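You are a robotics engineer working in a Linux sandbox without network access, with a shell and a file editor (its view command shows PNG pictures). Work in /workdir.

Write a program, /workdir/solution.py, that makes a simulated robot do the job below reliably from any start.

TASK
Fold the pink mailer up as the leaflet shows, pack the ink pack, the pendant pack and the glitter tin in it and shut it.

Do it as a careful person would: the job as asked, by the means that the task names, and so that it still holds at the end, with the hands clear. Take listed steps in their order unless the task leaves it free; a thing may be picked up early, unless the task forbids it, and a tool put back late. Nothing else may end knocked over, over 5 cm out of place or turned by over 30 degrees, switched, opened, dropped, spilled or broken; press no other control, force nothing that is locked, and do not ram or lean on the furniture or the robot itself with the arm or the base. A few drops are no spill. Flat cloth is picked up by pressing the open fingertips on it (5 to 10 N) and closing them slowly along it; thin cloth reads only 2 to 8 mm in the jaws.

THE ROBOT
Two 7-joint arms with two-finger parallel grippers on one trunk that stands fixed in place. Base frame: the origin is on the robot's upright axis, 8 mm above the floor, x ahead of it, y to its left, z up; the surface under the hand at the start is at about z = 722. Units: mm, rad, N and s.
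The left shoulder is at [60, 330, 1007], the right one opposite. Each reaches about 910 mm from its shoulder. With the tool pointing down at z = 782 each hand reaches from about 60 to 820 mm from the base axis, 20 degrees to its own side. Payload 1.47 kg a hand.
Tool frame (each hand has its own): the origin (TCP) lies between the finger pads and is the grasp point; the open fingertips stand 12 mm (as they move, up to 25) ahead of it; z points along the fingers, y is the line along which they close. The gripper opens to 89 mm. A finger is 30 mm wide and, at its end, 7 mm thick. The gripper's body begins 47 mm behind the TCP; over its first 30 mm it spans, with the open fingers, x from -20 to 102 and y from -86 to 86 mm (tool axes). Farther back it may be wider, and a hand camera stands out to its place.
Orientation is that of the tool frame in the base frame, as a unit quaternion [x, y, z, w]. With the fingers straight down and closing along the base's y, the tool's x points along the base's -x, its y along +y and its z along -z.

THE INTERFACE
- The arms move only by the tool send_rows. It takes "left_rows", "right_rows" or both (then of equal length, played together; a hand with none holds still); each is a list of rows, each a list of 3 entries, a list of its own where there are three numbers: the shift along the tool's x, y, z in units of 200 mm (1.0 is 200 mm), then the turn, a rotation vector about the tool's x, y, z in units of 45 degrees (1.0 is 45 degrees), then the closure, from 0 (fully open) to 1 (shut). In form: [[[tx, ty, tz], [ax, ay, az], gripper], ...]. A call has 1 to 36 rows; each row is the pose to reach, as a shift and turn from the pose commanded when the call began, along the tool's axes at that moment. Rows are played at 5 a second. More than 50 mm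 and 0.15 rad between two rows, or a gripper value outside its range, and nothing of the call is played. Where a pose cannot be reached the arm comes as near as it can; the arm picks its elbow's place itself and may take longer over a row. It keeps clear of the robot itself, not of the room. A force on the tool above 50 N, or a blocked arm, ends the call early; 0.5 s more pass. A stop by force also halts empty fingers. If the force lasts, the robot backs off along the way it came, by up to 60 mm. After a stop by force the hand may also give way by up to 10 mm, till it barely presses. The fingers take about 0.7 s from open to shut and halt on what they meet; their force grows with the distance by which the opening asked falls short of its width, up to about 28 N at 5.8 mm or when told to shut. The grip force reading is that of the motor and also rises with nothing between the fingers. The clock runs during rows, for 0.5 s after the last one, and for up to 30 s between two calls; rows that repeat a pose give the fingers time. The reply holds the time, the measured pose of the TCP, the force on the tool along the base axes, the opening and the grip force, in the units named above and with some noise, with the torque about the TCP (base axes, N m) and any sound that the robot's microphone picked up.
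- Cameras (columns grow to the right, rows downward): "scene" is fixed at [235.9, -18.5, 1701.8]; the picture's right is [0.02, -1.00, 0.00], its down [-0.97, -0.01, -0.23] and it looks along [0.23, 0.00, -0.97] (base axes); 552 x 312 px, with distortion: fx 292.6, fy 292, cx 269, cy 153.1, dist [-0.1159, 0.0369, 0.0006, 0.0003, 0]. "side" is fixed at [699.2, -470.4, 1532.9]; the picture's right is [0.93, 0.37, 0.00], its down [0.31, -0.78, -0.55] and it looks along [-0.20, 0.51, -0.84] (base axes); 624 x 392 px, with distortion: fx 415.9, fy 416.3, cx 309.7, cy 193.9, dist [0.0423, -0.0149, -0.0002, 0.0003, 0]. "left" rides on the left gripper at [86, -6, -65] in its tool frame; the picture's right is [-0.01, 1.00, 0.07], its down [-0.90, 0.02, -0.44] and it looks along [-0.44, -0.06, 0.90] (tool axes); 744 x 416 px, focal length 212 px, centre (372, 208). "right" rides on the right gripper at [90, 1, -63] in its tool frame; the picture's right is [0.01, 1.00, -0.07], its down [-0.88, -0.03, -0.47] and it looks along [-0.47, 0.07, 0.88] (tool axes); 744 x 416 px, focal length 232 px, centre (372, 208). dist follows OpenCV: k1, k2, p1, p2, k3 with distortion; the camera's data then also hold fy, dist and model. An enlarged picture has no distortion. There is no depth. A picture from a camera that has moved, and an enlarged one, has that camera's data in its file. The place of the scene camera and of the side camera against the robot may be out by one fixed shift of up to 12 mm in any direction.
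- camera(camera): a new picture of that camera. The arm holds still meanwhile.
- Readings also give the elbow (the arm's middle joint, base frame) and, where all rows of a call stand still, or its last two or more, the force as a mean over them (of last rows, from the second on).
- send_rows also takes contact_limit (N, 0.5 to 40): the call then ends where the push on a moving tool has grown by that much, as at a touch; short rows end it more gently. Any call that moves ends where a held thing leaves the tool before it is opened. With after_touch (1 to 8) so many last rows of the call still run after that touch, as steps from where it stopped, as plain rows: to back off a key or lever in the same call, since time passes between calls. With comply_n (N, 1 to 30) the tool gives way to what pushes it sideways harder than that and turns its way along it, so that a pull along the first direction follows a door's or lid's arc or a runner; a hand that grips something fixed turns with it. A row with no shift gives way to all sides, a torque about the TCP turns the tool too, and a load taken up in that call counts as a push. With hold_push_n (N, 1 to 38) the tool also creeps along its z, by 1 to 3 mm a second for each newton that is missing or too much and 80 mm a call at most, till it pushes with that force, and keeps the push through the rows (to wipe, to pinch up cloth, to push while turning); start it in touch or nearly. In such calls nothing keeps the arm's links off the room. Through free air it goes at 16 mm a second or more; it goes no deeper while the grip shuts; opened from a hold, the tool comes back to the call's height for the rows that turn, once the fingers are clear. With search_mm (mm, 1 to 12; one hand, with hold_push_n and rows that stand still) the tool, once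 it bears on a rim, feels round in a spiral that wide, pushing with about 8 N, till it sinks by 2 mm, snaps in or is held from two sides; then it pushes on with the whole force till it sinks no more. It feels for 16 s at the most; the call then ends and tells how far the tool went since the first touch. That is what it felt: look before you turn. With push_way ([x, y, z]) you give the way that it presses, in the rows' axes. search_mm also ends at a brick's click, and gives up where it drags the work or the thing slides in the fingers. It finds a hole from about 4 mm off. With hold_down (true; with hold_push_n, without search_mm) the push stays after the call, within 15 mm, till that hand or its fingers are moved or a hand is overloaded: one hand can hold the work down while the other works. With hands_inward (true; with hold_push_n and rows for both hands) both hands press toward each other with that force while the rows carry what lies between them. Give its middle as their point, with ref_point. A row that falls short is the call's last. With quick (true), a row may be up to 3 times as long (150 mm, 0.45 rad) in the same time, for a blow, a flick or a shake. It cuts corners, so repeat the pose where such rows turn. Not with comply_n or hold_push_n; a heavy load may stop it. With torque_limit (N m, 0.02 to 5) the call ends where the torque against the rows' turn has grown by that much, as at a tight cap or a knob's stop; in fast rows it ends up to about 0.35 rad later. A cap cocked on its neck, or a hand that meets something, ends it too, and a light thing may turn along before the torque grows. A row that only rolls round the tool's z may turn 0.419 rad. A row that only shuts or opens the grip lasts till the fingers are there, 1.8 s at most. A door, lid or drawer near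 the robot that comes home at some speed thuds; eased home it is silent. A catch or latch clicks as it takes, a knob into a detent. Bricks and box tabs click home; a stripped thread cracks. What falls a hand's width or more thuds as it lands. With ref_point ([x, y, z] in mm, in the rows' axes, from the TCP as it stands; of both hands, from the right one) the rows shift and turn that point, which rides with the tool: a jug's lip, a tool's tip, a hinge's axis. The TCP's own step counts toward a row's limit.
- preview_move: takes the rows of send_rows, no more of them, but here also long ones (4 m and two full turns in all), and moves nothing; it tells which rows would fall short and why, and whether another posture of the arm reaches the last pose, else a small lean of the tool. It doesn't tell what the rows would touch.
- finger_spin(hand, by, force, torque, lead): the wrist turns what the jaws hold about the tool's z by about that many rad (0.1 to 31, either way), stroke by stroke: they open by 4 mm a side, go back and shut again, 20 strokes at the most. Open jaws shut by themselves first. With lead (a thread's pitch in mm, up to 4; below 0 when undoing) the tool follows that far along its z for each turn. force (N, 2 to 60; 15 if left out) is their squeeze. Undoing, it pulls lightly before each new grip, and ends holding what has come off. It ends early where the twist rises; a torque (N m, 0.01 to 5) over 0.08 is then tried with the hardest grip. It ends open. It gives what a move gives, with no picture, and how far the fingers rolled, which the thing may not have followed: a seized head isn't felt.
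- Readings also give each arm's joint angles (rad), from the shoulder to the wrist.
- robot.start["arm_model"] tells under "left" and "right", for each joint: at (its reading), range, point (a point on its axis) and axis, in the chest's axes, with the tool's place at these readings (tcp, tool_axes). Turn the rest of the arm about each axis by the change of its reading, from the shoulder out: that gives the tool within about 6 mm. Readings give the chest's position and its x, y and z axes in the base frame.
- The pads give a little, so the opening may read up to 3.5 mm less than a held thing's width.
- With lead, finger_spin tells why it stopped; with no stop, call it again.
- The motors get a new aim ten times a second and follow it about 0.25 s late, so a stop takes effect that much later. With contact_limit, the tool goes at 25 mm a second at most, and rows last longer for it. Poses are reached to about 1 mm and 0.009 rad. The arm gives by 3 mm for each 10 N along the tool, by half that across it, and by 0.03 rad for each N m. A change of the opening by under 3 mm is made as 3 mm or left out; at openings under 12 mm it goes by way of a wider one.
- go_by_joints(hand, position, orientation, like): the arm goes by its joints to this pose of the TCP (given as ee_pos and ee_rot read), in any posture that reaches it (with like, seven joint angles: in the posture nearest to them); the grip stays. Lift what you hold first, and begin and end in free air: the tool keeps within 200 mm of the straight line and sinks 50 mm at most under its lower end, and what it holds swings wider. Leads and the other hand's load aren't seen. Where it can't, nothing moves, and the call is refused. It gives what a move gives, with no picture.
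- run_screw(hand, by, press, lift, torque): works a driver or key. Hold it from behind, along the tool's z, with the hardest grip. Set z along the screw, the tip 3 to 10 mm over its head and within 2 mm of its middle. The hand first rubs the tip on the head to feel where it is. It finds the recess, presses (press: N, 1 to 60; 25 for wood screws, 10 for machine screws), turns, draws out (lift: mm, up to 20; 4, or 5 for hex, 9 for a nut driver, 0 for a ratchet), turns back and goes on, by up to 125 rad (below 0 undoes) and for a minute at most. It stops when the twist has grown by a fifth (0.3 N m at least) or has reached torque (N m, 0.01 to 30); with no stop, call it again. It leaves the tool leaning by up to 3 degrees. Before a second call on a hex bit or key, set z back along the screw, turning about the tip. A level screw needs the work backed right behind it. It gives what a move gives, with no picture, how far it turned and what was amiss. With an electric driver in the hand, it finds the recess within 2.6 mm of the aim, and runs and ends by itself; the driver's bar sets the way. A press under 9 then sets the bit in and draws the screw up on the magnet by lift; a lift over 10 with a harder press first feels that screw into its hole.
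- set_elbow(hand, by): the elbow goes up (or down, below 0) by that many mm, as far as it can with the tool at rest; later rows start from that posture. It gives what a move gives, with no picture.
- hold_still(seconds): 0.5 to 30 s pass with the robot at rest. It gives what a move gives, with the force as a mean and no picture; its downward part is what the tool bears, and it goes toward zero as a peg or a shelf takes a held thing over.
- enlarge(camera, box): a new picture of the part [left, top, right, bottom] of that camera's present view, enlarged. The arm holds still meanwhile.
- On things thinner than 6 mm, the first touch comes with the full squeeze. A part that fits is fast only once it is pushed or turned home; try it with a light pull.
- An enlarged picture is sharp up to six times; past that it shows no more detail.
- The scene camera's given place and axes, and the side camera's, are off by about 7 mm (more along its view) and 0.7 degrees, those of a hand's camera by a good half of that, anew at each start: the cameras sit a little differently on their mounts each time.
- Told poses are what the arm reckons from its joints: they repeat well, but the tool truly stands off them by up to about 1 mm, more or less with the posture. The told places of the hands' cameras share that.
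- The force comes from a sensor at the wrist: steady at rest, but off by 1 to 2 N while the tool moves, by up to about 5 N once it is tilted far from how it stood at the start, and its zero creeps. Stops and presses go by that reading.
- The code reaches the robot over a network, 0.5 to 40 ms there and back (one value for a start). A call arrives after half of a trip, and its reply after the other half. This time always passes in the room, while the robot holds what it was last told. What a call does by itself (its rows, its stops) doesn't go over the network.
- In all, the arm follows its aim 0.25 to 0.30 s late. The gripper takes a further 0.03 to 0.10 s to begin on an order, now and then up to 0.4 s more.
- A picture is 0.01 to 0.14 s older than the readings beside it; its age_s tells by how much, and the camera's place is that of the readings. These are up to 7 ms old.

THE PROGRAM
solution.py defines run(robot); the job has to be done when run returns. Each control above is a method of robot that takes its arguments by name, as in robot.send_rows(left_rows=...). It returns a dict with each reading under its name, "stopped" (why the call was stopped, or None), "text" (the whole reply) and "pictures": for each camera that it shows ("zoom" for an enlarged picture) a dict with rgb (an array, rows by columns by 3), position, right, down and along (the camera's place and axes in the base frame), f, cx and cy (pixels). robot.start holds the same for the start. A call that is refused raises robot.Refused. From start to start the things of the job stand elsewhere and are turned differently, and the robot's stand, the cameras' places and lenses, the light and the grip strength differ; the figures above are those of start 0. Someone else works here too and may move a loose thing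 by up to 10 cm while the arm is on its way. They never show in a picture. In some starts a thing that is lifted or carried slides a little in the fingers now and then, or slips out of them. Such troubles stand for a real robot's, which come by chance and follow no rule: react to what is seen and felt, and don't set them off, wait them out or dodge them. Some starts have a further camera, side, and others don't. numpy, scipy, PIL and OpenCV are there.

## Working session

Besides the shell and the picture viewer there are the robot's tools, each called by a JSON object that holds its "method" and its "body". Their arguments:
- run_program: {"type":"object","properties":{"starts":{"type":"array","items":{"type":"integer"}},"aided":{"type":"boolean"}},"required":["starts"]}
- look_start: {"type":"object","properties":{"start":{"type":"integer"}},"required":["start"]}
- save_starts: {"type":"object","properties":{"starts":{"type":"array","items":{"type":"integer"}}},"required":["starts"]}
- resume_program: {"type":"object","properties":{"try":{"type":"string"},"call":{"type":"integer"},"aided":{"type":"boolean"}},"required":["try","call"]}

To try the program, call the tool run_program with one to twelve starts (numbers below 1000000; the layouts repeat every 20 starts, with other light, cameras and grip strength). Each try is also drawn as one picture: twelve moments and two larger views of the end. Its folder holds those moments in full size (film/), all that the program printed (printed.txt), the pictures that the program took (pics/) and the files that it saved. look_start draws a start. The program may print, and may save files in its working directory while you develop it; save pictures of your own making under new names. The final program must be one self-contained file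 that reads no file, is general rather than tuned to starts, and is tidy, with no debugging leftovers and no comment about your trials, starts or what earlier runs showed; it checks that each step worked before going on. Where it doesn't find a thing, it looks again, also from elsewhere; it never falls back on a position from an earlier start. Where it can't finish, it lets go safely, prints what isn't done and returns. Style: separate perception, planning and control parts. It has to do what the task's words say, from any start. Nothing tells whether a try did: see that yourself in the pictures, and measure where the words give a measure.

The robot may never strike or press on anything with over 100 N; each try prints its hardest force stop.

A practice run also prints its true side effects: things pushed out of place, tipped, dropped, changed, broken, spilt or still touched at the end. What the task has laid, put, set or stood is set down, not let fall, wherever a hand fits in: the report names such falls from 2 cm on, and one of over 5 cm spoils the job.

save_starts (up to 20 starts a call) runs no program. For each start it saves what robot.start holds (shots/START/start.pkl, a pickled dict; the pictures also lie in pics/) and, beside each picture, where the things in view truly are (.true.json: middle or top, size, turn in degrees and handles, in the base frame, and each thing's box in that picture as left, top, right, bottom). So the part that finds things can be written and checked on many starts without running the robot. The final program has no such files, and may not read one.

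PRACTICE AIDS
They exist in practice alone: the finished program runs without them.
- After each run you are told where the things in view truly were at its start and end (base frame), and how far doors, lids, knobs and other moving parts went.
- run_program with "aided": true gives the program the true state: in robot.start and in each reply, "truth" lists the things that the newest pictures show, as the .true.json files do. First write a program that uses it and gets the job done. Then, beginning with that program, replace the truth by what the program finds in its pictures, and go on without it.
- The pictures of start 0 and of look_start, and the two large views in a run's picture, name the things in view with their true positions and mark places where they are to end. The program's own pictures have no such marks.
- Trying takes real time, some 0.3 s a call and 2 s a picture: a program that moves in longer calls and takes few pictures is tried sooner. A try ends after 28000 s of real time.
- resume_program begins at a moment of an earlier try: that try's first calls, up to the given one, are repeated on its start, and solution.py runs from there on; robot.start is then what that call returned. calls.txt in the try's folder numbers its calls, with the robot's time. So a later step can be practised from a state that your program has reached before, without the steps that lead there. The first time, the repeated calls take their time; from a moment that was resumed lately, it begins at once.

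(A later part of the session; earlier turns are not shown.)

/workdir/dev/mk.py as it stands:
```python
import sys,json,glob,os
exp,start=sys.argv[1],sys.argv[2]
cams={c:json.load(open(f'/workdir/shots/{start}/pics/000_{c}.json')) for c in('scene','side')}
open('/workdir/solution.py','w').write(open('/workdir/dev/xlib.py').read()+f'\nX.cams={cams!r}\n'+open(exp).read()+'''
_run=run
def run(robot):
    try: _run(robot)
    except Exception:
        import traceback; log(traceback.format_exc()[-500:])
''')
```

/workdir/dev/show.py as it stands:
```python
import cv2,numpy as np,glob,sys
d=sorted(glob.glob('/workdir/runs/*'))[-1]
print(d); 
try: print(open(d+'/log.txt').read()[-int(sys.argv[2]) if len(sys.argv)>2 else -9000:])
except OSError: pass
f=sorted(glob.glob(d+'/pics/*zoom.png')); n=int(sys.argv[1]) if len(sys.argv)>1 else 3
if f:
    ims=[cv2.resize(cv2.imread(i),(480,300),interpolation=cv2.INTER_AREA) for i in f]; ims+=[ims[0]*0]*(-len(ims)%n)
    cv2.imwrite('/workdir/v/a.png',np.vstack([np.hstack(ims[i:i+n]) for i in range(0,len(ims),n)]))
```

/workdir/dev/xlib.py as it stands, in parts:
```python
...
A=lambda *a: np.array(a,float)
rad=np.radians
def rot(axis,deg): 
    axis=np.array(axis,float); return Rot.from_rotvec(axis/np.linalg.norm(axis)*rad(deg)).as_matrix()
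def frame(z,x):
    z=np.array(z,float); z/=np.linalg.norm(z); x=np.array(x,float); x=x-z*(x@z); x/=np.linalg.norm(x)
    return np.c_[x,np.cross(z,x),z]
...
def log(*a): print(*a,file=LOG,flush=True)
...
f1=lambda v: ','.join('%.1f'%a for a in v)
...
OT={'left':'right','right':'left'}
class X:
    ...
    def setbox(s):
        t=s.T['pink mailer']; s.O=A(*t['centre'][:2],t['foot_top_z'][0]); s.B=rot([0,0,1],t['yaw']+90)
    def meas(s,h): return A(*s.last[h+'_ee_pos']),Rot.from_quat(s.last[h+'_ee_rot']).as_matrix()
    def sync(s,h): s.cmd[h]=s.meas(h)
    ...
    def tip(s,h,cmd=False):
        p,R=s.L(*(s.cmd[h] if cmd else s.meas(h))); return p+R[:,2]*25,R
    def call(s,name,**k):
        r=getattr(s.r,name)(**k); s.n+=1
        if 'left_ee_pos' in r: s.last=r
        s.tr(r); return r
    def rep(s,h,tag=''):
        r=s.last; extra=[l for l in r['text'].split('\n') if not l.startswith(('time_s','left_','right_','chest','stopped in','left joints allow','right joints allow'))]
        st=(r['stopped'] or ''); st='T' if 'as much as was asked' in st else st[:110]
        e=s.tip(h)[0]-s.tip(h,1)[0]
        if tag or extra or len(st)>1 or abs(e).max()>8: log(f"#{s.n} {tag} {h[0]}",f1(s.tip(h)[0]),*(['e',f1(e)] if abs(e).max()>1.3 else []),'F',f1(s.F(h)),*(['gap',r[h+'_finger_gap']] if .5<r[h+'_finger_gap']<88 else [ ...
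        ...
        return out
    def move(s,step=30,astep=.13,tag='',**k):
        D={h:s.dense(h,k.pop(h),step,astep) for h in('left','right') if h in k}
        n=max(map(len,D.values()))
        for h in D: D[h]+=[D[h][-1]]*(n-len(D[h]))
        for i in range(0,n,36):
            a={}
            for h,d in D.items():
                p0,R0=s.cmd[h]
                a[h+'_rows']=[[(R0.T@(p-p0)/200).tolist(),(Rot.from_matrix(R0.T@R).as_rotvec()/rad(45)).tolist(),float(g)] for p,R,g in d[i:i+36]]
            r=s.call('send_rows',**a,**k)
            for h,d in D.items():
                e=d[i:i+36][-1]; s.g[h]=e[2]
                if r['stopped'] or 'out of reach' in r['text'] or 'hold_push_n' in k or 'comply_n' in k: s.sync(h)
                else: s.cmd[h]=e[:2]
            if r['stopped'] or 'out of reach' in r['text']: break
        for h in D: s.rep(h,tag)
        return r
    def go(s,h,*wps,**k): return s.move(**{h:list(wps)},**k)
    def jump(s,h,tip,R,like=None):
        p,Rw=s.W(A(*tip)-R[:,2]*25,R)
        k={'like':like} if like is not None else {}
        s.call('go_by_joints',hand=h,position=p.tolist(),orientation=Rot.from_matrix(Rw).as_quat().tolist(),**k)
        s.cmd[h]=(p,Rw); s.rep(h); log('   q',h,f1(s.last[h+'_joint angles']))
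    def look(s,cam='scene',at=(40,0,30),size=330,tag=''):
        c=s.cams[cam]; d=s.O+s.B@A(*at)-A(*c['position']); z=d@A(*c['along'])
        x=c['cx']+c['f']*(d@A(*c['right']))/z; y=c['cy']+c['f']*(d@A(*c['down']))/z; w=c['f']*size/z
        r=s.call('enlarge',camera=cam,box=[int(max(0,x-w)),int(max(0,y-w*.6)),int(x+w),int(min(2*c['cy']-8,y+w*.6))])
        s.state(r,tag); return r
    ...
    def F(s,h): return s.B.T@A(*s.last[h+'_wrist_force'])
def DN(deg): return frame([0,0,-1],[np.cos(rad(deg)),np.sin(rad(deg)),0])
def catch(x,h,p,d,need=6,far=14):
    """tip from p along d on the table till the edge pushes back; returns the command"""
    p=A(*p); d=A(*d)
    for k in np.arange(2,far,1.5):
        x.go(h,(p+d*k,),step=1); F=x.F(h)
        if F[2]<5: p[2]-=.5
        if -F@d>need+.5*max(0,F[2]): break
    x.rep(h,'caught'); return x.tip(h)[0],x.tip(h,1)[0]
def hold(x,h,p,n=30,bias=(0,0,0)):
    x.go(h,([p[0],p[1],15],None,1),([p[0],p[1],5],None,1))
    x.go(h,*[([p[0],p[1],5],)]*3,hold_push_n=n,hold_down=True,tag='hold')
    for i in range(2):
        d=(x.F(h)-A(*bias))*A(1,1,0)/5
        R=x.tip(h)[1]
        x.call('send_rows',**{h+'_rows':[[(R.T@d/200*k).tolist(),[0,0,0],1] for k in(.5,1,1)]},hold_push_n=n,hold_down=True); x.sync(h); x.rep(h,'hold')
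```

{"method": "run_program", "body": {"starts": [1], "aided": true}}

```text
start 1: the program ran to its end; ended at 44 s after 31 calls; force stops 0; side effects: gift mailer is still touched; picture: runs/012_start1/film.png
truly, at the start (base frame, mm): pink mailer middle [401.0, -6.0, 729.0], turned -96.0 degrees; ink pack middle [584.0, -274.0, 737.0], turned 99.0 degrees; pink mailer inside top [405.0, -6.0, 731.0], turned -96.0 degrees; pendant pack middle [732.0, 191.0, 736.0], turned 12.0 degrees; glitter tin middle [573.0, 238.0, 736.0], turned -98.0 degrees; pink mailer right back ear middle [489.0, -159.0, 729.0], turned to 0.0 degrees (shut 90.0, open 0.0); pink mailer right outer wall middle [385.0, -153.0, 729.0], turned to 0.0 degrees (shut 90.0, open 0.0); pink mailer right wall top middle [381.0, -190.0, 729.0], turned to 0.0 degrees (shut 90.0, open 0.0); pink mailer right inner wall middle [377.0, -226.0, 729.0], turned to 0.0 degrees (shut 90.0, open 0.0); pink mailer left wall top middle [420.0, 178.0, 729.0], turned to 0.0 degrees (shut 90.0, open 0.0); pink mailer left outer wall middle [417.0, 141.0, 729.0], turned to 0.0 degrees (shut 90.0, open 0.0); pink mailer left inner wall middle [424.0, 214.0, 729.0], turned to 0.0 degrees (shut 90.0, open 0.0); pink mailer left back ear middle [520.0, 124.0, 729.0], turned to 0.0 degrees (shut 90.0, open 0.0); pink mailer back wall middle [506.0, -17.0, 729.0], turned to -0.0 degrees (shut 90.0, open 0.0); pink mailer right front ear middle [282.0, -136.0, 729.0], turned to -0.0 degrees (shut 90.0, open 0.0); pink mailer right lid wing middle [597.0, -156.0, 729.0], turned to 0.0 degrees (shut 90.0, open 0.0)
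truly, at the end (base frame, mm): pink mailer middle [403.0, -8.0, 729.0], turned -96.0 degrees; ink pack middle [584.0, -274.0, 737.0], turned 99.0 degrees; pink mailer inside top [407.0, -9.0, 731.0], turned -96.0 degrees; pendant pack middle [732.0, 191.0, 736.0], turned 12.0 degrees; glitter tin middle [573.0, 238.0, 736.0], turned -98.0 degrees; pink mailer front wall middle [299.0, 3.0, 730.0], turned to 0.0 degrees (shut 90.0, open 0.0); pink mailer back wall middle [508.0, -19.0, 729.0], turned to 0.0 degrees (shut 90.0, open 0.0); pink mailer left front ear middle [314.0, 144.0, 730.0], turned to 0.0 degrees (shut 90.0, open 0.0); pink mailer left back ear middle [522.0, 123.0, 730.0], turned to 0.0 degrees (shut 90.0, open 0.0); pink mailer left outer wall middle [418.0, 139.0, 730.0], turned to 0.0 degrees (shut 90.0, open 0.0); pink mailer lid middle [612.0, -29.0, 729.0], turned to -0.0 degrees (shut 90.0, open 0.0); pink mailer right back ear middle [493.0, -160.0, 730.0], turned to 0.0 degrees (shut 90.0, open 0.0); pink mailer left wall top middle [422.0, 176.0, 730.0], turned to -0.0 degrees (shut 90.0, open 0.0); pink mailer right front ear middle [285.0, -139.0, 730.0], turned to -0.0 degrees (shut 90.0, open 0.0); pink mailer right outer wall middle [388.0, -155.0, 730.0], turned to 0.0 degrees (shut 90.0, open 0.0); pink mailer left lid wing middle [627.0, 97.0, 730.0], turned to 0.0 degrees (shut 90.0, open 0.0)
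truly, parts that move: pink mailer right back ear turns from 90 (shut) to 0 (open) degrees: 0 at the start, 0 to 0 on the way, 0 at the end; pink mailer right outer wall turns from 90 (shut) to 0 (open) degrees: 0 at the start, 0 to 0 on the way, 0 at the end; pink mailer right wall top turns from 90 (shut) to 0 (open) degrees: 0 at the start, 0 to 0 on the way, 0 at the end; pink mailer right inner wall turns from 90 (shut) to 0 (open) degrees: 0 at the start, 0 to 0 on the way, 0 at the end; pink mailer left wall top turns from 90 (shut) to 0 (open) degrees: 0 at the start, 0 to 0 on the way, -0 at the end; pink mailer left outer wall turns from 90 (shut) to 0 (open) degrees: 0 at the start, 0 to 0 on the way, 0 at the end; pink mailer left inner wall turns from 90 (shut) to 0 (open) degrees: 0 at the start, 0 to 0 on the way, -0 at the end; pink mailer left back ear turns from 90 (shut) to 0 (open) degrees: 0 at the start, 0 to 0 on the way, 0 at the end
```

```bash
cd /workdir; python3 dev/show.py 4
```

```text
/workdir/runs/012_start1
   q left 0.7,0.0,-0.1,2.1,-0.0,1.1,1.9
   q right 1.3,-0.4,-0.2,2.5,-0.1,1.1,-1.9
#4 hold l 51.8,19.1,2.0 F -8.9,6.5,27.1  
#5 hold l 51.8,19.1,1.9 F -6.5,4.4,28.6  
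#6 hold l 51.8,19.1,1.9 F -3.3,4.5,28.2  
#15 caught r -152.9,20.6,-0.7 e -5.4,0.6,2.3 F -10.9,-0.5,7.2 oF -3.6,4.3,30.1  
#16 a-1 r -154.4,20.5,-0.6 e -5.3,0.5,0.8 F -10.2,0.3,4.6 oF -3.3,4.3,30.0  
#17 a0 r -154.1,20.2,-0.6 e -5.0,0.2,-0.3 F -9.1,1.1,2.0 oF -2.6,3.8,29.4  
#18 a1.5 r -153.8,19.8,0.8 e -4.7,-0.2,-0.5 F -7.2,1.7,-0.2 oF -2.5,3.9,29.2  
#19 a3 r -153.7,19.8,1.6 e -4.7,-0.2,-1.4 F -7.1,1.5,-0.5 oF -2.3,3.8,29.3  
#20 a6 r -153.5,19.6,4.0 e -4.8,-0.4,-2.2 F -7.9,0.5,-1.1 oF -1.9,3.6,29.1  
#21 a10 r -152.9,19.4,8.4 e -4.8,-0.6,-2.1 F -7.7,0.4,-1.8 oF -2.0,3.4,29.0  
#22 a15 r -152.1,19.2,13.6 e -5.1,-0.8,-2.2 F -7.3,0.5,-1.8 oF -1.9,3.3,28.9  
#23 a20 r -145.2,20.5,21.2 F -0.2,-0.2,-0.1 oF -2.2,3.3,29.1  
#24 a25 r -143.6,19.6,26.6 F -0.1,-0.2,-0.2 oF -2.0,3.5,28.9  
#25 a30 r -140.4,19.7,31.0 F -0.1,0.1,0.1 oF -1.9,3.6,29.1  
#26 under r -125.8,20.1,30.2 F -0.1,-0.0,-0.1 oF -2.0,3.2,29.0  
   F [-0.3, -0.03, -0.1]
#28 LOOK p [403.0, -8.0, 729.0] -96.0 0
   F [0.1, 0.01, 0.1]
#31 LOOK rel [403.0, -8.0, 729.0] -96.0 0
```

```bash
cd /workdir; cat > dev/e4.py <<'E'
def run(robot):
    x=X(robot); x.setbox()
    x.jump('left',[35,25,200],rot([0,1,0],12)@DN(0),like=[1.15,-.3,-.6,2.0,-.2,1.3,0.4])
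    x.jump('right',[-120,-60,200],DN(-90),like=[1.15,-.3,-.6,2.0,-.2,1.3,2.4])
    hold(x,'left',[20,25],30,(4,0,0))
    V=25
    R=rot([0,1,0],-8)@DN(-90); off=R[:,1]*np.sign(R[0,1])*44.5+R[:,2]*13+A(0,0,.8)
    P=lambda u,w: A(u,V,w)+off
    x.go('right',(P(-142,30),R,0),(P(-142,5),))
    x.go('right',(P(-142,-2),),step=1.5); m,c=catch(x,'right',P(-142,-2.5),[1,0,0],10,18); x.O=x.O+x.B@A(m[0]-off[0]+139,0,0); pre=c[0]-m[0]
    arc=lambda a,r: (P(-71.4-r*np.cos(rad(a)),-.3+r*np.sin(rad(a))),)
    def LK(t): x.look('side',(-60,0,30),170,t); return x.T['front wall']['now']
    for a in(0,3,6,10,15,20,30,40,50):
        x.go('right',arc(a,67.6-pre),step=1.5); t=x.tip('right')[0]-off; F=x.F('right')
        log(a,f1(t),f1(F),'torque %.0f'%(F[2]*(t[0]+71.4)-F[0]*t[2]))
        if a in(10,20,50):
            if LK('')<2 and a>15: return
    def force(t):
        x.call('hold_still',seconds=1); log('   F',f1(x.F('right'))); return LK(t)
    x.go('right',(P(-125,30),),(P(-143,5),),step=4); a=force('rel')
    if a<6: return
    P=lambda u,w: A(u-6,V,w)
    x.go('right',([-150,V,90],),([-160,V,90],DN(-90),1),([-160,V,90],),([-160,V,3],))
    x.go('left',([35,25,30],)); hold(x,'left',[40,40],30)
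    for top in(70,90,110,130,150):
        w=[(P(-145,3),),(P(-130,14),),(P(-110,30),)]
        for b in range(50,top+1,10):
            w.append((P(-71.4-55*np.cos(rad(b))-1.5*np.sin(rad(b)),1.5+55*np.sin(rad(b))-1.5*np.cos(rad(b))),) if b>=90 else (P(-78-67*np.cos(rad(b)),b/2+5),))
        x.go('right',*w,step=8); force(f'top{top}')
        x.go('right',*w[::-1],step=8); force('rel')
        if top==90:
            x.call('hold_still',seconds=15); LK('later')
    x.call('hold_still',seconds=15); LK('later')
E
python3 dev/mk.py dev/e4.py 1
```

```text
(no output)
```

{"method": "run_program", "body": {"starts": [1], "aided": true}}

```text
start 1: the program ran to its end; ended at 4 s after 2 calls; force stops 0; side effects: none; picture: runs/013_start1/film.png
truly, at the start (base frame, mm): pink mailer middle [401.0, -6.0, 729.0], turned -96.0 degrees; ink pack middle [584.0, -274.0, 737.0], turned 99.0 degrees; pink mailer inside top [405.0, -6.0, 731.0], turned -96.0 degrees; pendant pack middle [732.0, 191.0, 736.0], turned 12.0 degrees; glitter tin middle [573.0, 238.0, 736.0], turned -98.0 degrees; pink mailer right back ear middle [489.0, -159.0, 729.0], turned to 0.0 degrees (shut 90.0, open 0.0); pink mailer right outer wall middle [385.0, -153.0, 729.0], turned to 0.0 degrees (shut 90.0, open 0.0); pink mailer right wall top middle [381.0, -190.0, 729.0], turned to 0.0 degrees (shut 90.0, open 0.0); pink mailer right inner wall middle [377.0, -226.0, 729.0], turned to 0.0 degrees (shut 90.0, open 0.0); pink mailer left wall top middle [420.0, 178.0, 729.0], turned to 0.0 degrees (shut 90.0, open 0.0); pink mailer left outer wall middle [417.0, 141.0, 729.0], turned to 0.0 degrees (shut 90.0, open 0.0); pink mailer left inner wall middle [424.0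, 214.0, 729.0], turned to 0.0 degrees (shut 90.0, open 0.0); pink mailer left back ear middle [520.0, 124.0, 729.0], turned to 0.0 degrees (shut 90.0, open 0.0); pink mailer back wall middle [506.0, -17.0, 729.0], turned to -0.0 degrees (shut 90.0, open 0.0); pink mailer right front ear middle [282.0, -136.0, 729.0], turned to -0.0 degrees (shut 90.0, open 0.0); pink mailer right lid wing middle [597.0, -156.0, 729.0], turned to 0.0 degrees (shut 90.0, open 0.0)
truly, at the end (base frame, mm): pink mailer middle [401.0, -6.0, 729.0], turned -96.0 degrees; ink pack middle [584.0, -274.0, 737.0], turned 99.0 degrees; pink mailer inside top [405.0, -6.0, 731.0], turned -96.0 degrees; pendant pack middle [732.0, 191.0, 736.0], turned 12.0 degrees; glitter tin middle [573.0, 238.0, 736.0], turned -98.0 degrees; pink mailer back wall middle [506.0, -17.0, 729.0], turned to -0.0 degrees (shut 90.0, open 0.0); pink mailer left outer wall middle [417.0, 141.0, 729.0], turned to 0.0 degrees (shut 90.0, open 0.0); pink mailer left back ear middle [520.0, 124.0, 729.0], turned to 0.0 degrees (shut 90.0, open 0.0); pink mailer front wall middle [296.0, 5.0, 729.0], turned to 0.0 degrees (shut 90.0, open 0.0); pink mailer left wall top middle [420.0, 178.0, 729.0], turned to 0.0 degrees (shut 90.0, open 0.0); pink mailer lid middle [609.0, -28.0, 729.0], turned to -0.0 degrees (shut 90.0, open 0.0); pink mailer right outer wall middle [385.0, -153.0, 729.0], turned to 0.0 degrees (shut 90.0, open 0.0); pink mailer right back ear middle [489.0, -159.0, 729.0], turned to 0.0 degrees (shut 90.0, open 0.0); pink mailer left front ear middle [312.0, 147.0, 729.0], turned to -0.0 degrees (shut 90.0, open 0.0); pink mailer left lid wing middle [624.0, 98.0, 729.0], turned to 0.0 degrees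 (shut 90.0, open 0.0); pink mailer left inner wall middle [424.0, 214.0, 729.0], turned to 0.0 degrees (shut 90.0, open 0.0)
truly, parts that move: pink mailer right back ear turns from 90 (shut) to 0 (open) degrees: 0 at the start, 0 to 0 on the way, 0 at the end; pink mailer right outer wall turns from 90 (shut) to 0 (open) degrees: 0 at the start, 0 to 0 on the way, 0 at the end; pink mailer right wall top turns from 90 (shut) to 0 (open) degrees: 0 at the start, 0 to 0 on the way, 0 at the end; pink mailer right inner wall turns from 90 (shut) to 0 (open) degrees: 0 at the start, 0 to 0 on the way, 0 at the end; pink mailer left wall top turns from 90 (shut) to 0 (open) degrees: 0 at the start, 0 to 0 on the way, 0 at the end; pink mailer left outer wall turns from 90 (shut) to 0 (open) degrees: 0 at the start, 0 to 0 on the way, 0 at the end; pink mailer left inner wall turns from 90 (shut) to 0 (open) degrees: 0 at the start, 0 to 0 on the way, 0 at the end; pink mailer left back ear turns from 90 (shut) to 0 (open) degrees: 0 at the start, 0 to 0 on the way, 0 at the end
```

```bash
cd /workdir; python3 dev/show.py 4
```

```text
/workdir/runs/013_start1
   q left 0.9,0.3,-0.3,1.8,0.2,1.3,0.5
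position=p.tolist(),orientation=Rot.from_matrix(Rw).as_quat().tolist(),**k)
    ~~~~~~^^^^^^^^^^^^^^^^^^^^^^^^^^^^^^^^^^^^^^^^^^^^^^^^^^^^^^^^^^^^^^^^^^^^^^^^^^^^^^^^^^^^^^^^^^^^^^^^^^
  File "solution.py", line 35, in call
    r=getattr(s.r,name)(**k); s.n+=1
           ~~~~~~~~~~~~^^
Refused: it found no way there; nothing moved
```

```bash
cd /workdir; python3 - <<'E'
s=open('dev/e4.py').read()
a=s.index("    x.jump('left'"); b=s.index("    R=rot([0,1,0],-8)")
s=s[:a]+'''    def pv(name,d):
        p,R=x.tip('right'); d=A(*d); d/=np.linalg.norm(d)
        r=x.call('preview_move',right_rows=[[(R.T@d*5*k/200).tolist(),[0,0,0],x.g['right']] for k in range(1,37)])
        log(name,f1(p-x.tip('left')[0]),r['text'][:130].replace('\\n','|'))
    x.move(left=[([0,110,200],DN(180),1)],right=[([0,-110,200],DN(180),1)]); x.call('hold_still',seconds=.5)
    pv('yy shut',[0,1,0])
    x.move(left=[([0,110,200],DN(180),0)],right=[([0,-130,200],DN(180),0)]); x.call('hold_still',seconds=.5)
    pv('yy open',[0,1,0])
    x.jump('left',[0,110,200],DN(90),like=[1.15,-.3,-.6,2.0,-.2,1.3,2.4])
    x.jump('right',[0,-110,200],DN(-90),like=[1.15,-.3,-.6,2.0,-.2,1.3,2.4])
    pv('xx open',[0,1,0])
    x.move(left=[([0,70,200],DN(90),1)],right=[([-120,-70,200],DN(-90),0)])
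    x.go('left',([0,70,30],DN(90),0),([0,70,-8],))
    x.go('left',*[([0,70,-8],)]*3,hold_push_n=35,hold_down=True,tag='hold')
    R=x.tip('left')[1]; d=(x.F('left')-A(5,0,0))*A(1,1,0)/2
    x.call('send_rows',left_rows=[[(R.T@d/200*k).tolist(),[0,0,0],0] for k in(.5,1,1)],hold_push_n=35,hold_down=True); x.sync('left'); x.rep('left','hold')
    V=-60
'''+s[b:]
s=s.replace("    x.go('left',([35,25,30],)); hold(x,'left',[40,40],30)\n","    x.go('left',([0,70,30],)); hold(x,'left',[45,70],30)\n")
open('dev/e4.py','w').write(s)
E
python3 dev/mk.py dev/e4.py 1
```

```text
(no output)
```

{"method": "run_program", "body": {"starts": [1], "aided": true}}

```text
start 1: the program ran to its end; ended at 49 s after 38 calls; force stops 0; side effects: gift mailer is still touched; picture: runs/014_start1/film.png
truly, at the start (base frame, mm): pink mailer middle [401.0, -6.0, 729.0], turned -96.0 degrees; ink pack middle [584.0, -274.0, 737.0], turned 99.0 degrees; pink mailer inside top [405.0, -6.0, 731.0], turned -96.0 degrees; pendant pack middle [732.0, 191.0, 736.0], turned 12.0 degrees; glitter tin middle [573.0, 238.0, 736.0], turned -98.0 degrees; pink mailer right back ear middle [489.0, -159.0, 729.0], turned to 0.0 degrees (shut 90.0, open 0.0); pink mailer right outer wall middle [385.0, -153.0, 729.0], turned to 0.0 degrees (shut 90.0, open 0.0); pink mailer right wall top middle [381.0, -190.0, 729.0], turned to 0.0 degrees (shut 90.0, open 0.0); pink mailer right inner wall middle [377.0, -226.0, 729.0], turned to 0.0 degrees (shut 90.0, open 0.0); pink mailer left wall top middle [420.0, 178.0, 729.0], turned to 0.0 degrees (shut 90.0, open 0.0); pink mailer left outer wall middle [417.0, 141.0, 729.0], turned to 0.0 degrees (shut 90.0, open 0.0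); pink mailer left inner wall middle [424.0, 214.0, 729.0], turned to 0.0 degrees (shut 90.0, open 0.0); pink mailer left back ear middle [520.0, 124.0, 729.0], turned to 0.0 degrees (shut 90.0, open 0.0); pink mailer back wall middle [506.0, -17.0, 729.0], turned to -0.0 degrees (shut 90.0, open 0.0); pink mailer right front ear middle [282.0, -136.0, 729.0], turned to -0.0 degrees (shut 90.0, open 0.0); pink mailer right lid wing middle [597.0, -156.0, 729.0], turned to 0.0 degrees (shut 90.0, open 0.0)
truly, at the end (base frame, mm): pink mailer middle [408.0, -7.0, 729.0], turned -94.0 degrees; ink pack middle [584.0, -274.0, 737.0], turned 99.0 degrees; pink mailer inside top [412.0, -7.0, 731.0], turned -94.0 degrees; pendant pack middle [732.0, 191.0, 736.0], turned 12.0 degrees; glitter tin middle [573.0, 238.0, 736.0], turned -98.0 degrees; pink mailer left outer wall middle [418.0, 141.0, 730.0], turned to 0.0 degrees (shut 90.0, open 0.0); pink mailer front wall middle [303.0, 1.0, 730.0], turned to 0.7 degrees (shut 90.0, open 0.0); pink mailer right front ear middle [294.0, -142.0, 730.0], turned to 0.0 degrees (shut 90.0, open 0.0); pink mailer left wall top middle [421.0, 178.0, 730.0], turned to -0.0 degrees (shut 90.0, open 0.0); pink mailer left front ear middle [314.0, 143.0, 730.0], turned to 0.0 degrees (shut 90.0, open 0.0); pink mailer back wall middle [514.0, -14.0, 729.0], turned to 0.0 degrees (shut 90.0, open 0.0); pink mailer left back ear middle [522.0, 128.0, 730.0], turned to 0.0 degrees (shut 90.0, open 0.0); pink mailer right outer wall middle [398.0, -154.0, 729.0], turned to -0.0 degrees (shut 90.0, open 0.0); pink mailer left inner wall middle [423.0, 215.0, 730.0], turned to -0.0 degrees (shut 90.0, open 0.0); pink mailer right wall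 top middle [396.0, -191.0, 730.0], turned to 0.0 degrees (shut 90.0, open 0.0); pink mailer right inner wall middle [393.0, -228.0, 730.0], turned to 0.0 degrees (shut 90.0, open 0.0)
truly, parts that move: pink mailer right back ear turns from 90 (shut) to 0 (open) degrees: 0 at the start, 0 to 0 on the way, 0 at the end; pink mailer right outer wall turns from 90 (shut) to 0 (open) degrees: 0 at the start, 0 to 0 on the way, -0 at the end; pink mailer right wall top turns from 90 (shut) to 0 (open) degrees: 0 at the start, 0 to 0 on the way, 0 at the end; pink mailer right inner wall turns from 90 (shut) to 0 (open) degrees: 0 at the start, 0 to 0 on the way, 0 at the end; pink mailer left wall top turns from 90 (shut) to 0 (open) degrees: 0 at the start, 0 to 0 on the way, -0 at the end; pink mailer left outer wall turns from 90 (shut) to 0 (open) degrees: 0 at the start, 0 to 0 on the way, 0 at the end; pink mailer left inner wall turns from 90 (shut) to 0 (open) degrees: 0 at the start, 0 to 0 on the way, -0 at the end; pink mailer left back ear turns from 90 (shut) to 0 (open) degrees: 0 at the start, 0 to 0 on the way, 0 at the end
```

```bash
cd /workdir; python3 dev/show.py 4
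```

```text
/workdir/runs/014_start1
yy shut -0.4,-220.2,0.1 right hand would fall short: row 29, 30, 31, 32, 33, 34, 35, 36 (row 29: the arm would meet the other arm; short by 3.0 mm and 0.0
yy open -0.1,-240.0,0.4 right hand would fall short: row 33, 34, 35, 36 (row 33: the arm would meet the other arm; short by 3.0 mm and 0.0 rad; no clear p
   q left 1.3,-0.2,-0.7,2.2,-0.2,1.1,2.2
   q right 0.8,-0.2,-0.2,2.3,-0.1,1.1,2.3
xx open -0.4,-220.5,0.4 right hand would fall short: row 29, 30, 31, 32, 33, 34, 35, 36 (row 29: the arm would meet the other arm; short by 3.0 mm and 0.0
#12 hold l 1.6,70.2,-10.5 F -8.5,7.2,33.2  
#13 hold l -0.2,69.9,-10.7 F -3.5,2.6,34.0  
#23  r -91.8,-59.3,-7.0 e -8.2,0.7,1.4 F -13.7,-1.1,9.7 oF -2.0,2.8,34.8  
#24  r -90.6,-59.8,-6.8 e -8.4,0.2,1.6 F -13.4,-1.0,8.9 oF -1.2,2.6,34.0  
#25  r -88.9,-60.1,-6.9 e -8.3,-0.1,1.5 F -15.0,-2.1,10.5 oF -1.1,2.6,33.9  
#26  r -88.5,-60.1,-7.0 e -9.4,-0.1,1.4 F -15.6,-2.8,11.2 oF -0.9,2.5,33.5  
#26 caught r -88.5,-60.1,-7.0 e -9.4,-0.1,1.4 F -15.6,-2.8,11.2 oF -0.9,2.5,33.5  
0 -137.2,-61.0,-0.6 -13.4,-2.0,6.0 torque -403
3 -135.7,-62.1,0.4 -9.6,-1.8,-0.2 torque 17
6 -135.2,-62.4,3.3 -10.1,-1.5,-0.6 torque 72
10 -134.5,-62.1,6.6 -9.5,-2.2,-0.9 torque 120
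#31 LOOK  [407.0, -6.0, 729.0] -94.0 0 FW=6
15 -133.6,-62.3,12.0 -9.9,-1.1,-1.2 torque 194
20 -132.5,-62.3,16.6 -9.0,-2.0,-2.1 torque 278
#34 LOOK  [408.0, -6.0, 729.0] -94.0 0 FW=14
30 -122.3,-60.0,29.1 -0.0,0.2,0.1 torque -4
40 -116.2,-60.2,37.5 0.1,0.2,0.1 torque -7
50 -109.1,-59.7,44.4 -0.1,0.1,0.1 torque 1
#38 LOOK  [408.0, -7.0, 729.0] -94.0 0 FW=1
```

```bash
cd /workdir
cat >> dev/xlib.py <<'E'
def hold2(x,h,p,R,g=0,n=32,bias=(0,0,0)):
    zt=-13 if g==0 else 0; yy=50 if g==0 else 6
    c=np.array([R@A(a,b,zt) for a in(-15,15) for b in(-yy,yy)]); c=c[c[:,2]<c[:,2].min()+1].mean(0)
    x.go(h,(A(p[0],p[1],25)-c,R,g),(A(p[0],p[1],4)-c,R,g))
    k=dict(hold_push_n=n,hold_down=True,push_way=(R.T@A(0,0,-1)).tolist())
    x.go(h,*[(A(p[0],p[1],4)-c,)]*3,**k)
    d=(x.F(h)-A(*bias))*A(1,1,0)/2
    x.call('send_rows',**{h+'_rows':[[(R.T@d/200*i).tolist(),[0,0,0],g] for i in(.5,1,1)]},**k); x.sync(h); x.rep(h,'hold')
def walk(x,h,e,d,r,side,top=50):
    """e: edge point, d: inward, r: flap length, side: direction of the second (lower) finger"""
    e=A(*e); d=A(*d); side=A(*side); Z=A(0,0,1); R0=frame(-Z,-d)
    def pose(f,s,w,tilt,yaw):
        R=rot(np.cross(-side,d),yaw)@rot(np.cross(Z,side),tilt)@R0
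        c=R0.T@(d*15.5+side*f*47.5+Z*13)
        return (e+side*f*47.5+d*s+Z*w-R@c,R,0)
    x.go(h,pose(-1,-4,25,-2,4),pose(-1,-4,4,-2,4)); x.go(h,pose(-1,-4,-2,-2,4),step=2)
    p0=pose(-1,-4,-2.5,-2,4)[0]
    m,c=catch(x,h,p0,d,7,18); s0=(m-p0)@d-4; pre=(c-m)@d; log('s0 pre',s0,pre)
    sag=lambda w: r-np.sqrt(r*r-w*w)
    x.go(h,*[pose(-1,s0+pre+sag(w),w,-2+w*.7,4) for w in(0,3,6,9,12)],step=1.5,tag='up')
    x.go(h,pose(-1,s0+pre+sag(12),12,6.4,0),pose(1,s0+pre+sag(12),1.4,6.4,-3),step=2,astep=.03,tag='over')
    x.go(h,pose(1,s0+pre+sag(14),3,0,-3),pose(1,s0+pre+sag(14),3,0,0),step=2,astep=.03,tag='both')
    for a in range(20,top+1,10):
        w=r*np.sin(rad(a)); x.go(h,pose(1,s0+pre*.5+sag(w),w-11,0,0),step=3,tag=f'a{a}')
E
cat > dev/e5.py <<'E'
def run(robot):
    x=X(robot); x.setbox()
    RL=rot([1,0,0],-22)@DN(90)
    x.jump('left',[0,80,200],RL,like=[1.15,-.3,-.6,2.0,-.2,1.3,2.4])
    x.go('right',([-150,-100,200],DN(180)))
    hold2(x,'left',[15,20],RL,bias=(4,0,0))
    def LK(t): x.look('side',(-60,0,30),170,t); return x.T['front wall']['now']
    walk(x,'right',[-139,-20,0],[1,0,0],67.6,[0,-1,0],40)
    if LK('')<5: return
    P=lambda u,w: A(u-15.5,-45,w-13)
    def force(t):
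        x.call('hold_still',seconds=1); log('   F',f1(x.F('right')),f1(x.tip('right')[0]-P(0,0))); return LK(t)
    x.go('right',(P(-130,20),),(P(-143,3),),step=5); force('rel')
    if x.T['front wall']['now']<5: walk(x,'right',[-139,-20,0],[1,0,0],67.6,[0,-1,0],40)
    for top in(60,90,110,130,150):
        w=[(P(-143,3),)]+[(P(-71.4-66*np.cos(rad(b))-1.5*np.sin(rad(b)),67*np.sin(rad(b))-11),) for b in range(20,min(top,90)+1,10)]
        for b in range(100,top+1,10):
            w.append((P(-71.4-55*np.cos(rad(b))-1.5*np.sin(rad(b)),1.5+55*np.sin(rad(b))-1.5*np.cos(rad(b))),))
        x.go('right',*(w[3:] if x.tip('right')[0][2]>0 else w),step=8); force(f'top{top}')
        x.go('right',*w[::-1],step=8)
        if force('rel')<8: return
        if top==60: x.go('left',([15,20,40],)); hold2(x,'left',[35,85],RL,1)
        if top==90:
            x.call('hold_still',seconds=15); LK('later')
    x.call('hold_still',seconds=15); LK('later')
E
python3 dev/mk.py dev/e5.py 1
```

```text
(no output)
```

{"method": "run_program", "body": {"starts": [1], "aided": true}}

```text
start 1: the program ran to its end; ended at 134 s after 62 calls; force stops 0; side effects: gift mailer is still touched; picture: runs/015_start1/film.png
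truly, at the start (base frame, mm): pink mailer middle [401.0, -6.0, 729.0], turned -96.0 degrees; ink pack middle [584.0, -274.0, 737.0], turned 99.0 degrees; pink mailer inside top [405.0, -6.0, 731.0], turned -96.0 degrees; pendant pack middle [732.0, 191.0, 736.0], turned 12.0 degrees; glitter tin middle [573.0, 238.0, 736.0], turned -98.0 degrees; pink mailer right back ear middle [489.0, -159.0, 729.0], turned to 0.0 degrees (shut 90.0, open 0.0); pink mailer right outer wall middle [385.0, -153.0, 729.0], turned to 0.0 degrees (shut 90.0, open 0.0); pink mailer right wall top middle [381.0, -190.0, 729.0], turned to 0.0 degrees (shut 90.0, open 0.0); pink mailer right inner wall middle [377.0, -226.0, 729.0], turned to 0.0 degrees (shut 90.0, open 0.0); pink mailer left wall top middle [420.0, 178.0, 729.0], turned to 0.0 degrees (shut 90.0, open 0.0); pink mailer left outer wall middle [417.0, 141.0, 729.0], turned to 0.0 degrees (shut 90.0, open 0.0); pink mailer left inner wall middle [424.0, 214.0, 729.0], turned to 0.0 degrees (shut 90.0, open 0.0); pink mailer left back ear middle [520.0, 124.0, 729.0], turned to 0.0 degrees (shut 90.0, open 0.0); pink mailer back wall middle [506.0, -17.0, 729.0], turned to -0.0 degrees (shut 90.0, open 0.0); pink mailer right front ear middle [282.0, -136.0, 729.0], turned to -0.0 degrees (shut 90.0, open 0.0); pink mailer right lid wing middle [597.0, -156.0, 729.0], turned to 0.0 degrees (shut 90.0, open 0.0)
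truly, at the end (base frame, mm): pink mailer middle [408.0, -5.0, 729.0], turned -93.0 degrees; ink pack middle [584.0, -274.0, 737.0], turned 99.0 degrees; pink mailer inside top [412.0, -5.0, 731.0], turned -93.0 degrees; pendant pack middle [732.0, 191.0, 736.0], turned 12.0 degrees; glitter tin middle [573.0, 238.0, 736.0], turned -98.0 degrees; pink mailer front wall middle [304.0, 0.0, 739.0], turned to 16.8 degrees (shut 90.0, open 0.0); pink mailer left outer wall middle [415.0, 142.0, 730.0], turned to 0.0 degrees (shut 90.0, open 0.0); pink mailer left back ear middle [519.0, 132.0, 730.0], turned to 0.0 degrees (shut 90.0, open 0.0); pink mailer back wall middle [513.0, -10.0, 730.0], turned to 0.0 degrees (shut 90.0, open 0.0); pink mailer left wall top middle [417.0, 180.0, 730.0], turned to -0.0 degrees (shut 90.0, open 0.0); pink mailer right front ear middle [298.0, -142.0, 739.0], turned to -0.0 degrees (shut 90.0, open 0.0); pink mailer left inner wall middle [418.0, 217.0, 730.0], turned to -0.0 degrees (shut 90.0, open 0.0); pink mailer left front ear middle [312.0, 142.0, 739.0], turned to -0.0 degrees (shut 90.0, open 0.0); pink mailer left lid wing middle [625.0, 112.0, 730.0], turned to 0.0 degrees (shut 90.0, open 0.0); pink mailer lid middle [617.0, -15.0, 730.0], turned to -0.0 degrees (shut 90.0, open 0.0); pink mailer right outer wall middle [400.0, -152.0, 730.0], turned to 0.1 degrees (shut 90.0, open 0.0)
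truly, parts that move: pink mailer right back ear turns from 90 (shut) to 0 (open) degrees: 0 at the start, 0 to 0.1 on the way, 0.1 at the end; pink mailer right outer wall turns from 90 (shut) to 0 (open) degrees: 0 at the start, 0 to 0.1 on the way, 0.1 at the end; pink mailer right wall top turns from 90 (shut) to 0 (open) degrees: 0 at the start, 0 to 0 on the way, -0 at the end; pink mailer right inner wall turns from 90 (shut) to 0 (open) degrees: 0 at the start, 0 to 0 on the way, 0 at the end; pink mailer left wall top turns from 90 (shut) to 0 (open) degrees: 0 at the start, 0 to 0 on the way, -0 at the end; pink mailer left outer wall turns from 90 (shut) to 0 (open) degrees: 0 at the start, 0 to 0.1 on the way, 0 at the end; pink mailer left inner wall turns from 90 (shut) to 0 (open) degrees: 0 at the start, 0 to 0 on the way, -0 at the end; pink mailer left back ear turns from 90 (shut) to 0 (open) degrees: 0 at the start, 0 to 0 on the way, 0 at the end
```

```bash
cd /workdir; python3 dev/show.py 4
```

```text
/workdir/runs/015_start1
   q left 1.4,-0.4,-0.9,2.4,0.1,0.8,1.9
#5 hold l 15.1,1.0,-3.9 F -1.9,0.7,31.2  
#14 caught r -156.2,-17.1,-13.1 e -5.4,2.2,2.7 F -10.0,2.2,5.3 oF -1.6,0.2,30.9  
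s0 pre 1.576440724618834 5.423559275381251
#15 up r -155.6,-18.3,-7.3 e -6.0,-1.2,-1.1 F -8.3,1.3,-0.5 oF -1.7,0.6,30.9  
#16 over r -153.2,-20.9,-7.3 e -4.2,-1.2,-1.1 F -7.4,0.8,0.9 oF -1.2,0.2,30.1  
#17 both r -151.2,-22.4,-11.4 e -5.2,-2.4,-1.4 F -8.5,-1.2,-0.9 oF -1.3,-0.0,30.4  
#18 a20 r -149.9,-22.3,-3.8 e -3.8,-2.3,-2.9 F -6.2,0.2,-3.0 oF -1.5,-0.2,30.3  
#19 a30 r -146.7,-22.4,7.5 e -5.5,-2.4,-2.3 F -8.5,-0.6,-1.6 oF -1.5,0.2,30.6  
#20 a40 r -140.8,-22.3,18.6 e -6.4,-2.3,-0.9 F -12.0,-2.1,2.6 oF -1.4,0.3,29.9  
#21 LOOK  [403.0, -6.0, 729.0] -96.0 0 FW=34
   F 0.0,0.0,0.0 -142.9,-0.7,3.6
#24 LOOK rel [404.0, -7.0, 729.0] -95.0 0 FW=14
   F -9.7,-1.3,4.2 -109.3,-1.2,48.2
#27 LOOK top60 [406.0, -7.0, 729.0] -94.0 0 FW=48
   F 0.1,0.0,0.0 -143.2,-0.3,3.3
#30 LOOK rel [406.0, -7.0, 729.0] -95.0 0 FW=21
#31  l 8.8,22.6,22.9 F -1.0,-0.1,0.5 stopped in row 2 (left hand): the held thing left the tool; the commanded pose is now the measured one 
#34 hold l 35.4,71.0,7.8 F -1.1,-0.8,28.4  
   F -0.3,-0.1,-0.1 -73.6,-0.2,56.2
#37 LOOK top90 [408.0, -5.0, 729.0] -93.0 0 FW=21
   F -0.0,0.1,0.1 -143.4,-0.7,3.7
#40 LOOK rel [408.0, -5.0, 729.0] -93.0 0 FW=16
#42 LOOK later [408.0, -5.0, 729.0] -93.0 0 FW=16
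   F -0.4,-0.0,-0.1 -54.5,-0.3,54.6
#45 LOOK top110 [408.0, -5.0, 729.0] -93.0 0 FW=17
   F 0.0,0.0,0.1 -143.0,0.2,3.4
#48 LOOK rel [408.0, -5.0, 729.0] -93.0 0 FW=16
   F -0.1,-0.1,0.1 -36.7,-0.4,44.8
#51 LOOK top130 [408.0, -5.0, 729.0] -93.0 0 FW=22
   F 0.0,-0.1,0.2 -142.6,-0.2,3.1
#54 LOOK rel [408.0, -5.0, 729.0] -93.0 0 FW=16
   F -0.2,-0.0,0.1 -24.5,0.1,30.6
#57 LOOK top150 [408.0, -5.0, 729.0] -93.0 0 FW=22
   F -0.2,-0.0,0.1 -142.6,-0.1,3.3
#60 LOOK rel [408.0, -5.0, 729.0] -93.0 0 FW=17
#62 LOOK later [408.0, -5.0, 729.0] -93.0 0 FW=17
```

```bash
cd /workdir
python3 - <<'E'
s=open('dev/xlib.py').read()
s=s.replace("    def move(s,step=30,astep=.13,tag='',**k):\n","""    def move(s,**k):
        r=s.move1(**k)
        if 'held thing left' in (r['stopped'] or ''): r=s.move1(**{a:(b[-1:] if a in OT else b) for a,b in k.items()})
        return r
    def move1(s,step=30,astep=.13,tag='',**k):
""")
s=s.replace("s.O=A(*t['centre'][:2],t['foot_top_z'][0]); s.B=rot([0,0,1],t['yaw']+90)","s.O=A(*t['centre'][:2],s.Z0); s.B=rot([0,0,1],t['yaw']+90)")
s+='''
def unhold(x,h,up=20):
    x.go(h,(x.tip(h)[0]+A(0,0,up),),step=10); x.sync(h)
'''
open('dev/xlib.py','w').write(s)
s=open('dev/mk.py').read()
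s=s.replace("X.cams={cams!r}\\n","X.cams={cams!r}\\nX.M0={m!r}\\nX.Z0={m[\"foot_top_z\"][0]}\\n")
s=s.replace("open('/workdir/solution.py'","m=json.load(open(f'/workdir/shots/{start}/pics/000_scene.true.json'))['things'][0]\nopen('/workdir/solution.py'")
open('dev/mk.py','w').write(s)
s=open('dev/xlib.py').read()
s=s.replace("s.T={}\n","s.T={'pink mailer':s.M0}; s.setbox()\n")
open('dev/xlib.py','w').write(s)
E
cat > dev/e6.py <<'E'
def run(robot):
    x=X(robot)
    def LK(t): x.look('side',(-60,0,30),190,t); x.setbox(); return x.T['front wall']['now']
    LK('')
    RL=rot([1,0,0],-22)@DN(90)
    unhold(x,'left'); hold2(x,'left',[35,60],RL,1,bias=(4,0,0))
    R=rot([0,1,0],-15)@rot([1,0,0],10)@DN(180)
    P=lambda u,w: A(u-15,-25,w-4)
    def force(t):
        x.call('hold_still',seconds=1); log('   F',f1(x.F('right')),f1(x.tip('right')[0]-P(0,0))); return LK(t)
    x.go('right',(P(-146,30),R,0),(P(-146,30),R,1),(P(-146,11),R,1))
    a=LK('')
    for top in(70,90,90,110,130,150):
        rr=lambda b: np.interp(b,[20,70],[64,52])
        w=[(P(-146,11),),(P(-134,12),)]+[(P(-71.4-rr(b)*np.cos(rad(b))-1.5*np.sin(rad(b)),1.5+rr(b)*np.sin(rad(b))-1.5*np.cos(rad(b))),) for b in range(20,top+1,10)]
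        x.go('right',*w,step=8); force(f'top{top}')
        x.go('right',*w[::-1],step=8)
        if force('rel')<8: return
        if top==110:
            x.call('hold_still',seconds=15); LK('later')
    x.call('hold_still',seconds=15); LK('later')
E
python3 dev/mk.py dev/e6.py 1
```

```text
(no output)
```

{"method": "resume_program", "body": {"try": "015_start1", "call": 30, "aided": true}}

```text
start 1: the program ran to its end; ended at 162 s after 48 calls; force stops 0; side effects: gift mailer is still touched; picture: runs/016_start1/film.png
truly, at the start (base frame, mm): pink mailer middle [401.0, -6.0, 729.0], turned -96.0 degrees; ink pack middle [584.0, -274.0, 737.0], turned 99.0 degrees; pink mailer inside top [405.0, -6.0, 731.0], turned -96.0 degrees; pendant pack middle [732.0, 191.0, 736.0], turned 12.0 degrees; glitter tin middle [573.0, 238.0, 736.0], turned -98.0 degrees; pink mailer right back ear middle [489.0, -159.0, 729.0], turned to 0.0 degrees (shut 90.0, open 0.0); pink mailer right outer wall middle [385.0, -153.0, 729.0], turned to 0.0 degrees (shut 90.0, open 0.0); pink mailer right wall top middle [381.0, -190.0, 729.0], turned to 0.0 degrees (shut 90.0, open 0.0); pink mailer right inner wall middle [377.0, -226.0, 729.0], turned to 0.0 degrees (shut 90.0, open 0.0); pink mailer left wall top middle [420.0, 178.0, 729.0], turned to 0.0 degrees (shut 90.0, open 0.0); pink mailer left outer wall middle [417.0, 141.0, 729.0], turned to 0.0 degrees (shut 90.0, open 0.0); pink mailer left inner wall middle [424.0, 214.0, 729.0], turned to 0.0 degrees (shut 90.0, open 0.0); pink mailer left back ear middle [520.0, 124.0, 729.0], turned to 0.0 degrees (shut 90.0, open 0.0); pink mailer back wall middle [506.0, -17.0, 729.0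], turned to -0.0 degrees (shut 90.0, open 0.0); pink mailer right front ear middle [282.0, -136.0, 729.0], turned to -0.0 degrees (shut 90.0, open 0.0); pink mailer right lid wing middle [597.0, -156.0, 729.0], turned to 0.0 degrees (shut 90.0, open 0.0)
truly, at the end (base frame, mm): pink mailer middle [404.0, -6.0, 729.0], turned -94.0 degrees; ink pack middle [584.0, -274.0, 737.0], turned 99.0 degrees; pink mailer inside top [408.0, -6.0, 731.0], turned -94.0 degrees; pendant pack middle [732.0, 191.0, 736.0], turned 12.0 degrees; glitter tin middle [573.0, 238.0, 736.0], turned -98.0 degrees; pink mailer back wall middle [509.0, -14.0, 729.0], turned to 0.0 degrees (shut 90.0, open 0.0); pink mailer front wall middle [327.0, 0.0, 763.0], turned to 80.9 degrees (shut 90.0, open 0.0); pink mailer left outer wall middle [415.0, 141.0, 730.0], turned to 0.0 degrees (shut 90.0, open 0.0); pink mailer left back ear middle [519.0, 128.0, 730.0], turned to 0.0 degrees (shut 90.0, open 0.0); pink mailer left wall top middle [418.0, 178.0, 730.0], turned to -0.0 degrees (shut 90.0, open 0.0); pink mailer right front ear middle [311.0, -141.0, 761.0], turned to -8.9 degrees (shut 90.0, open 0.0); pink mailer left front ear middle [333.0, 142.0, 761.0], turned to -8.9 degrees (shut 90.0, open 0.0); pink mailer left inner wall middle [421.0, 215.0, 730.0], turned to -0.0 degrees (shut 90.0, open 0.0); pink mailer lid middle [612.0, -22.0, 729.0], turned to -0.0 degrees (shut 90.0, open 0.0); pink mailer left lid wing middle [624.0, 105.0, 730.0], turned to 0.0 degrees (shut 90.0, open 0.0); pink mailer right outer wall middle [392.0, -153.0, 730.0], turned to 0.0 degrees (shut 90.0, open 0.0)
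truly, parts that move: pink mailer right back ear turns from 90 (shut) to 0 (open) degrees: 0 at the start, 0 to 0.1 on the way, 0.1 at the end; pink mailer right outer wall turns from 90 (shut) to 0 (open) degrees: 0 at the start, 0 to 0 on the way, 0 at the end; pink mailer right wall top turns from 90 (shut) to 0 (open) degrees: 0 at the start, 0 to 0 on the way, -0 at the end; pink mailer right inner wall turns from 90 (shut) to 0 (open) degrees: 0 at the start, 0 to 0 on the way, 0 at the end; pink mailer left wall top turns from 90 (shut) to 0 (open) degrees: 0 at the start, 0 to 0 on the way, -0 at the end; pink mailer left outer wall turns from 90 (shut) to 0 (open) degrees: 0 at the start, 0 to 0.1 on the way, 0 at the end; pink mailer left inner wall turns from 90 (shut) to 0 (open) degrees: 0 at the start, 0 to 0 on the way, -0 at the end; pink mailer left back ear turns from 90 (shut) to 0 (open) degrees: 0 at the start, 0 to 0 on the way, 0 at the end
```

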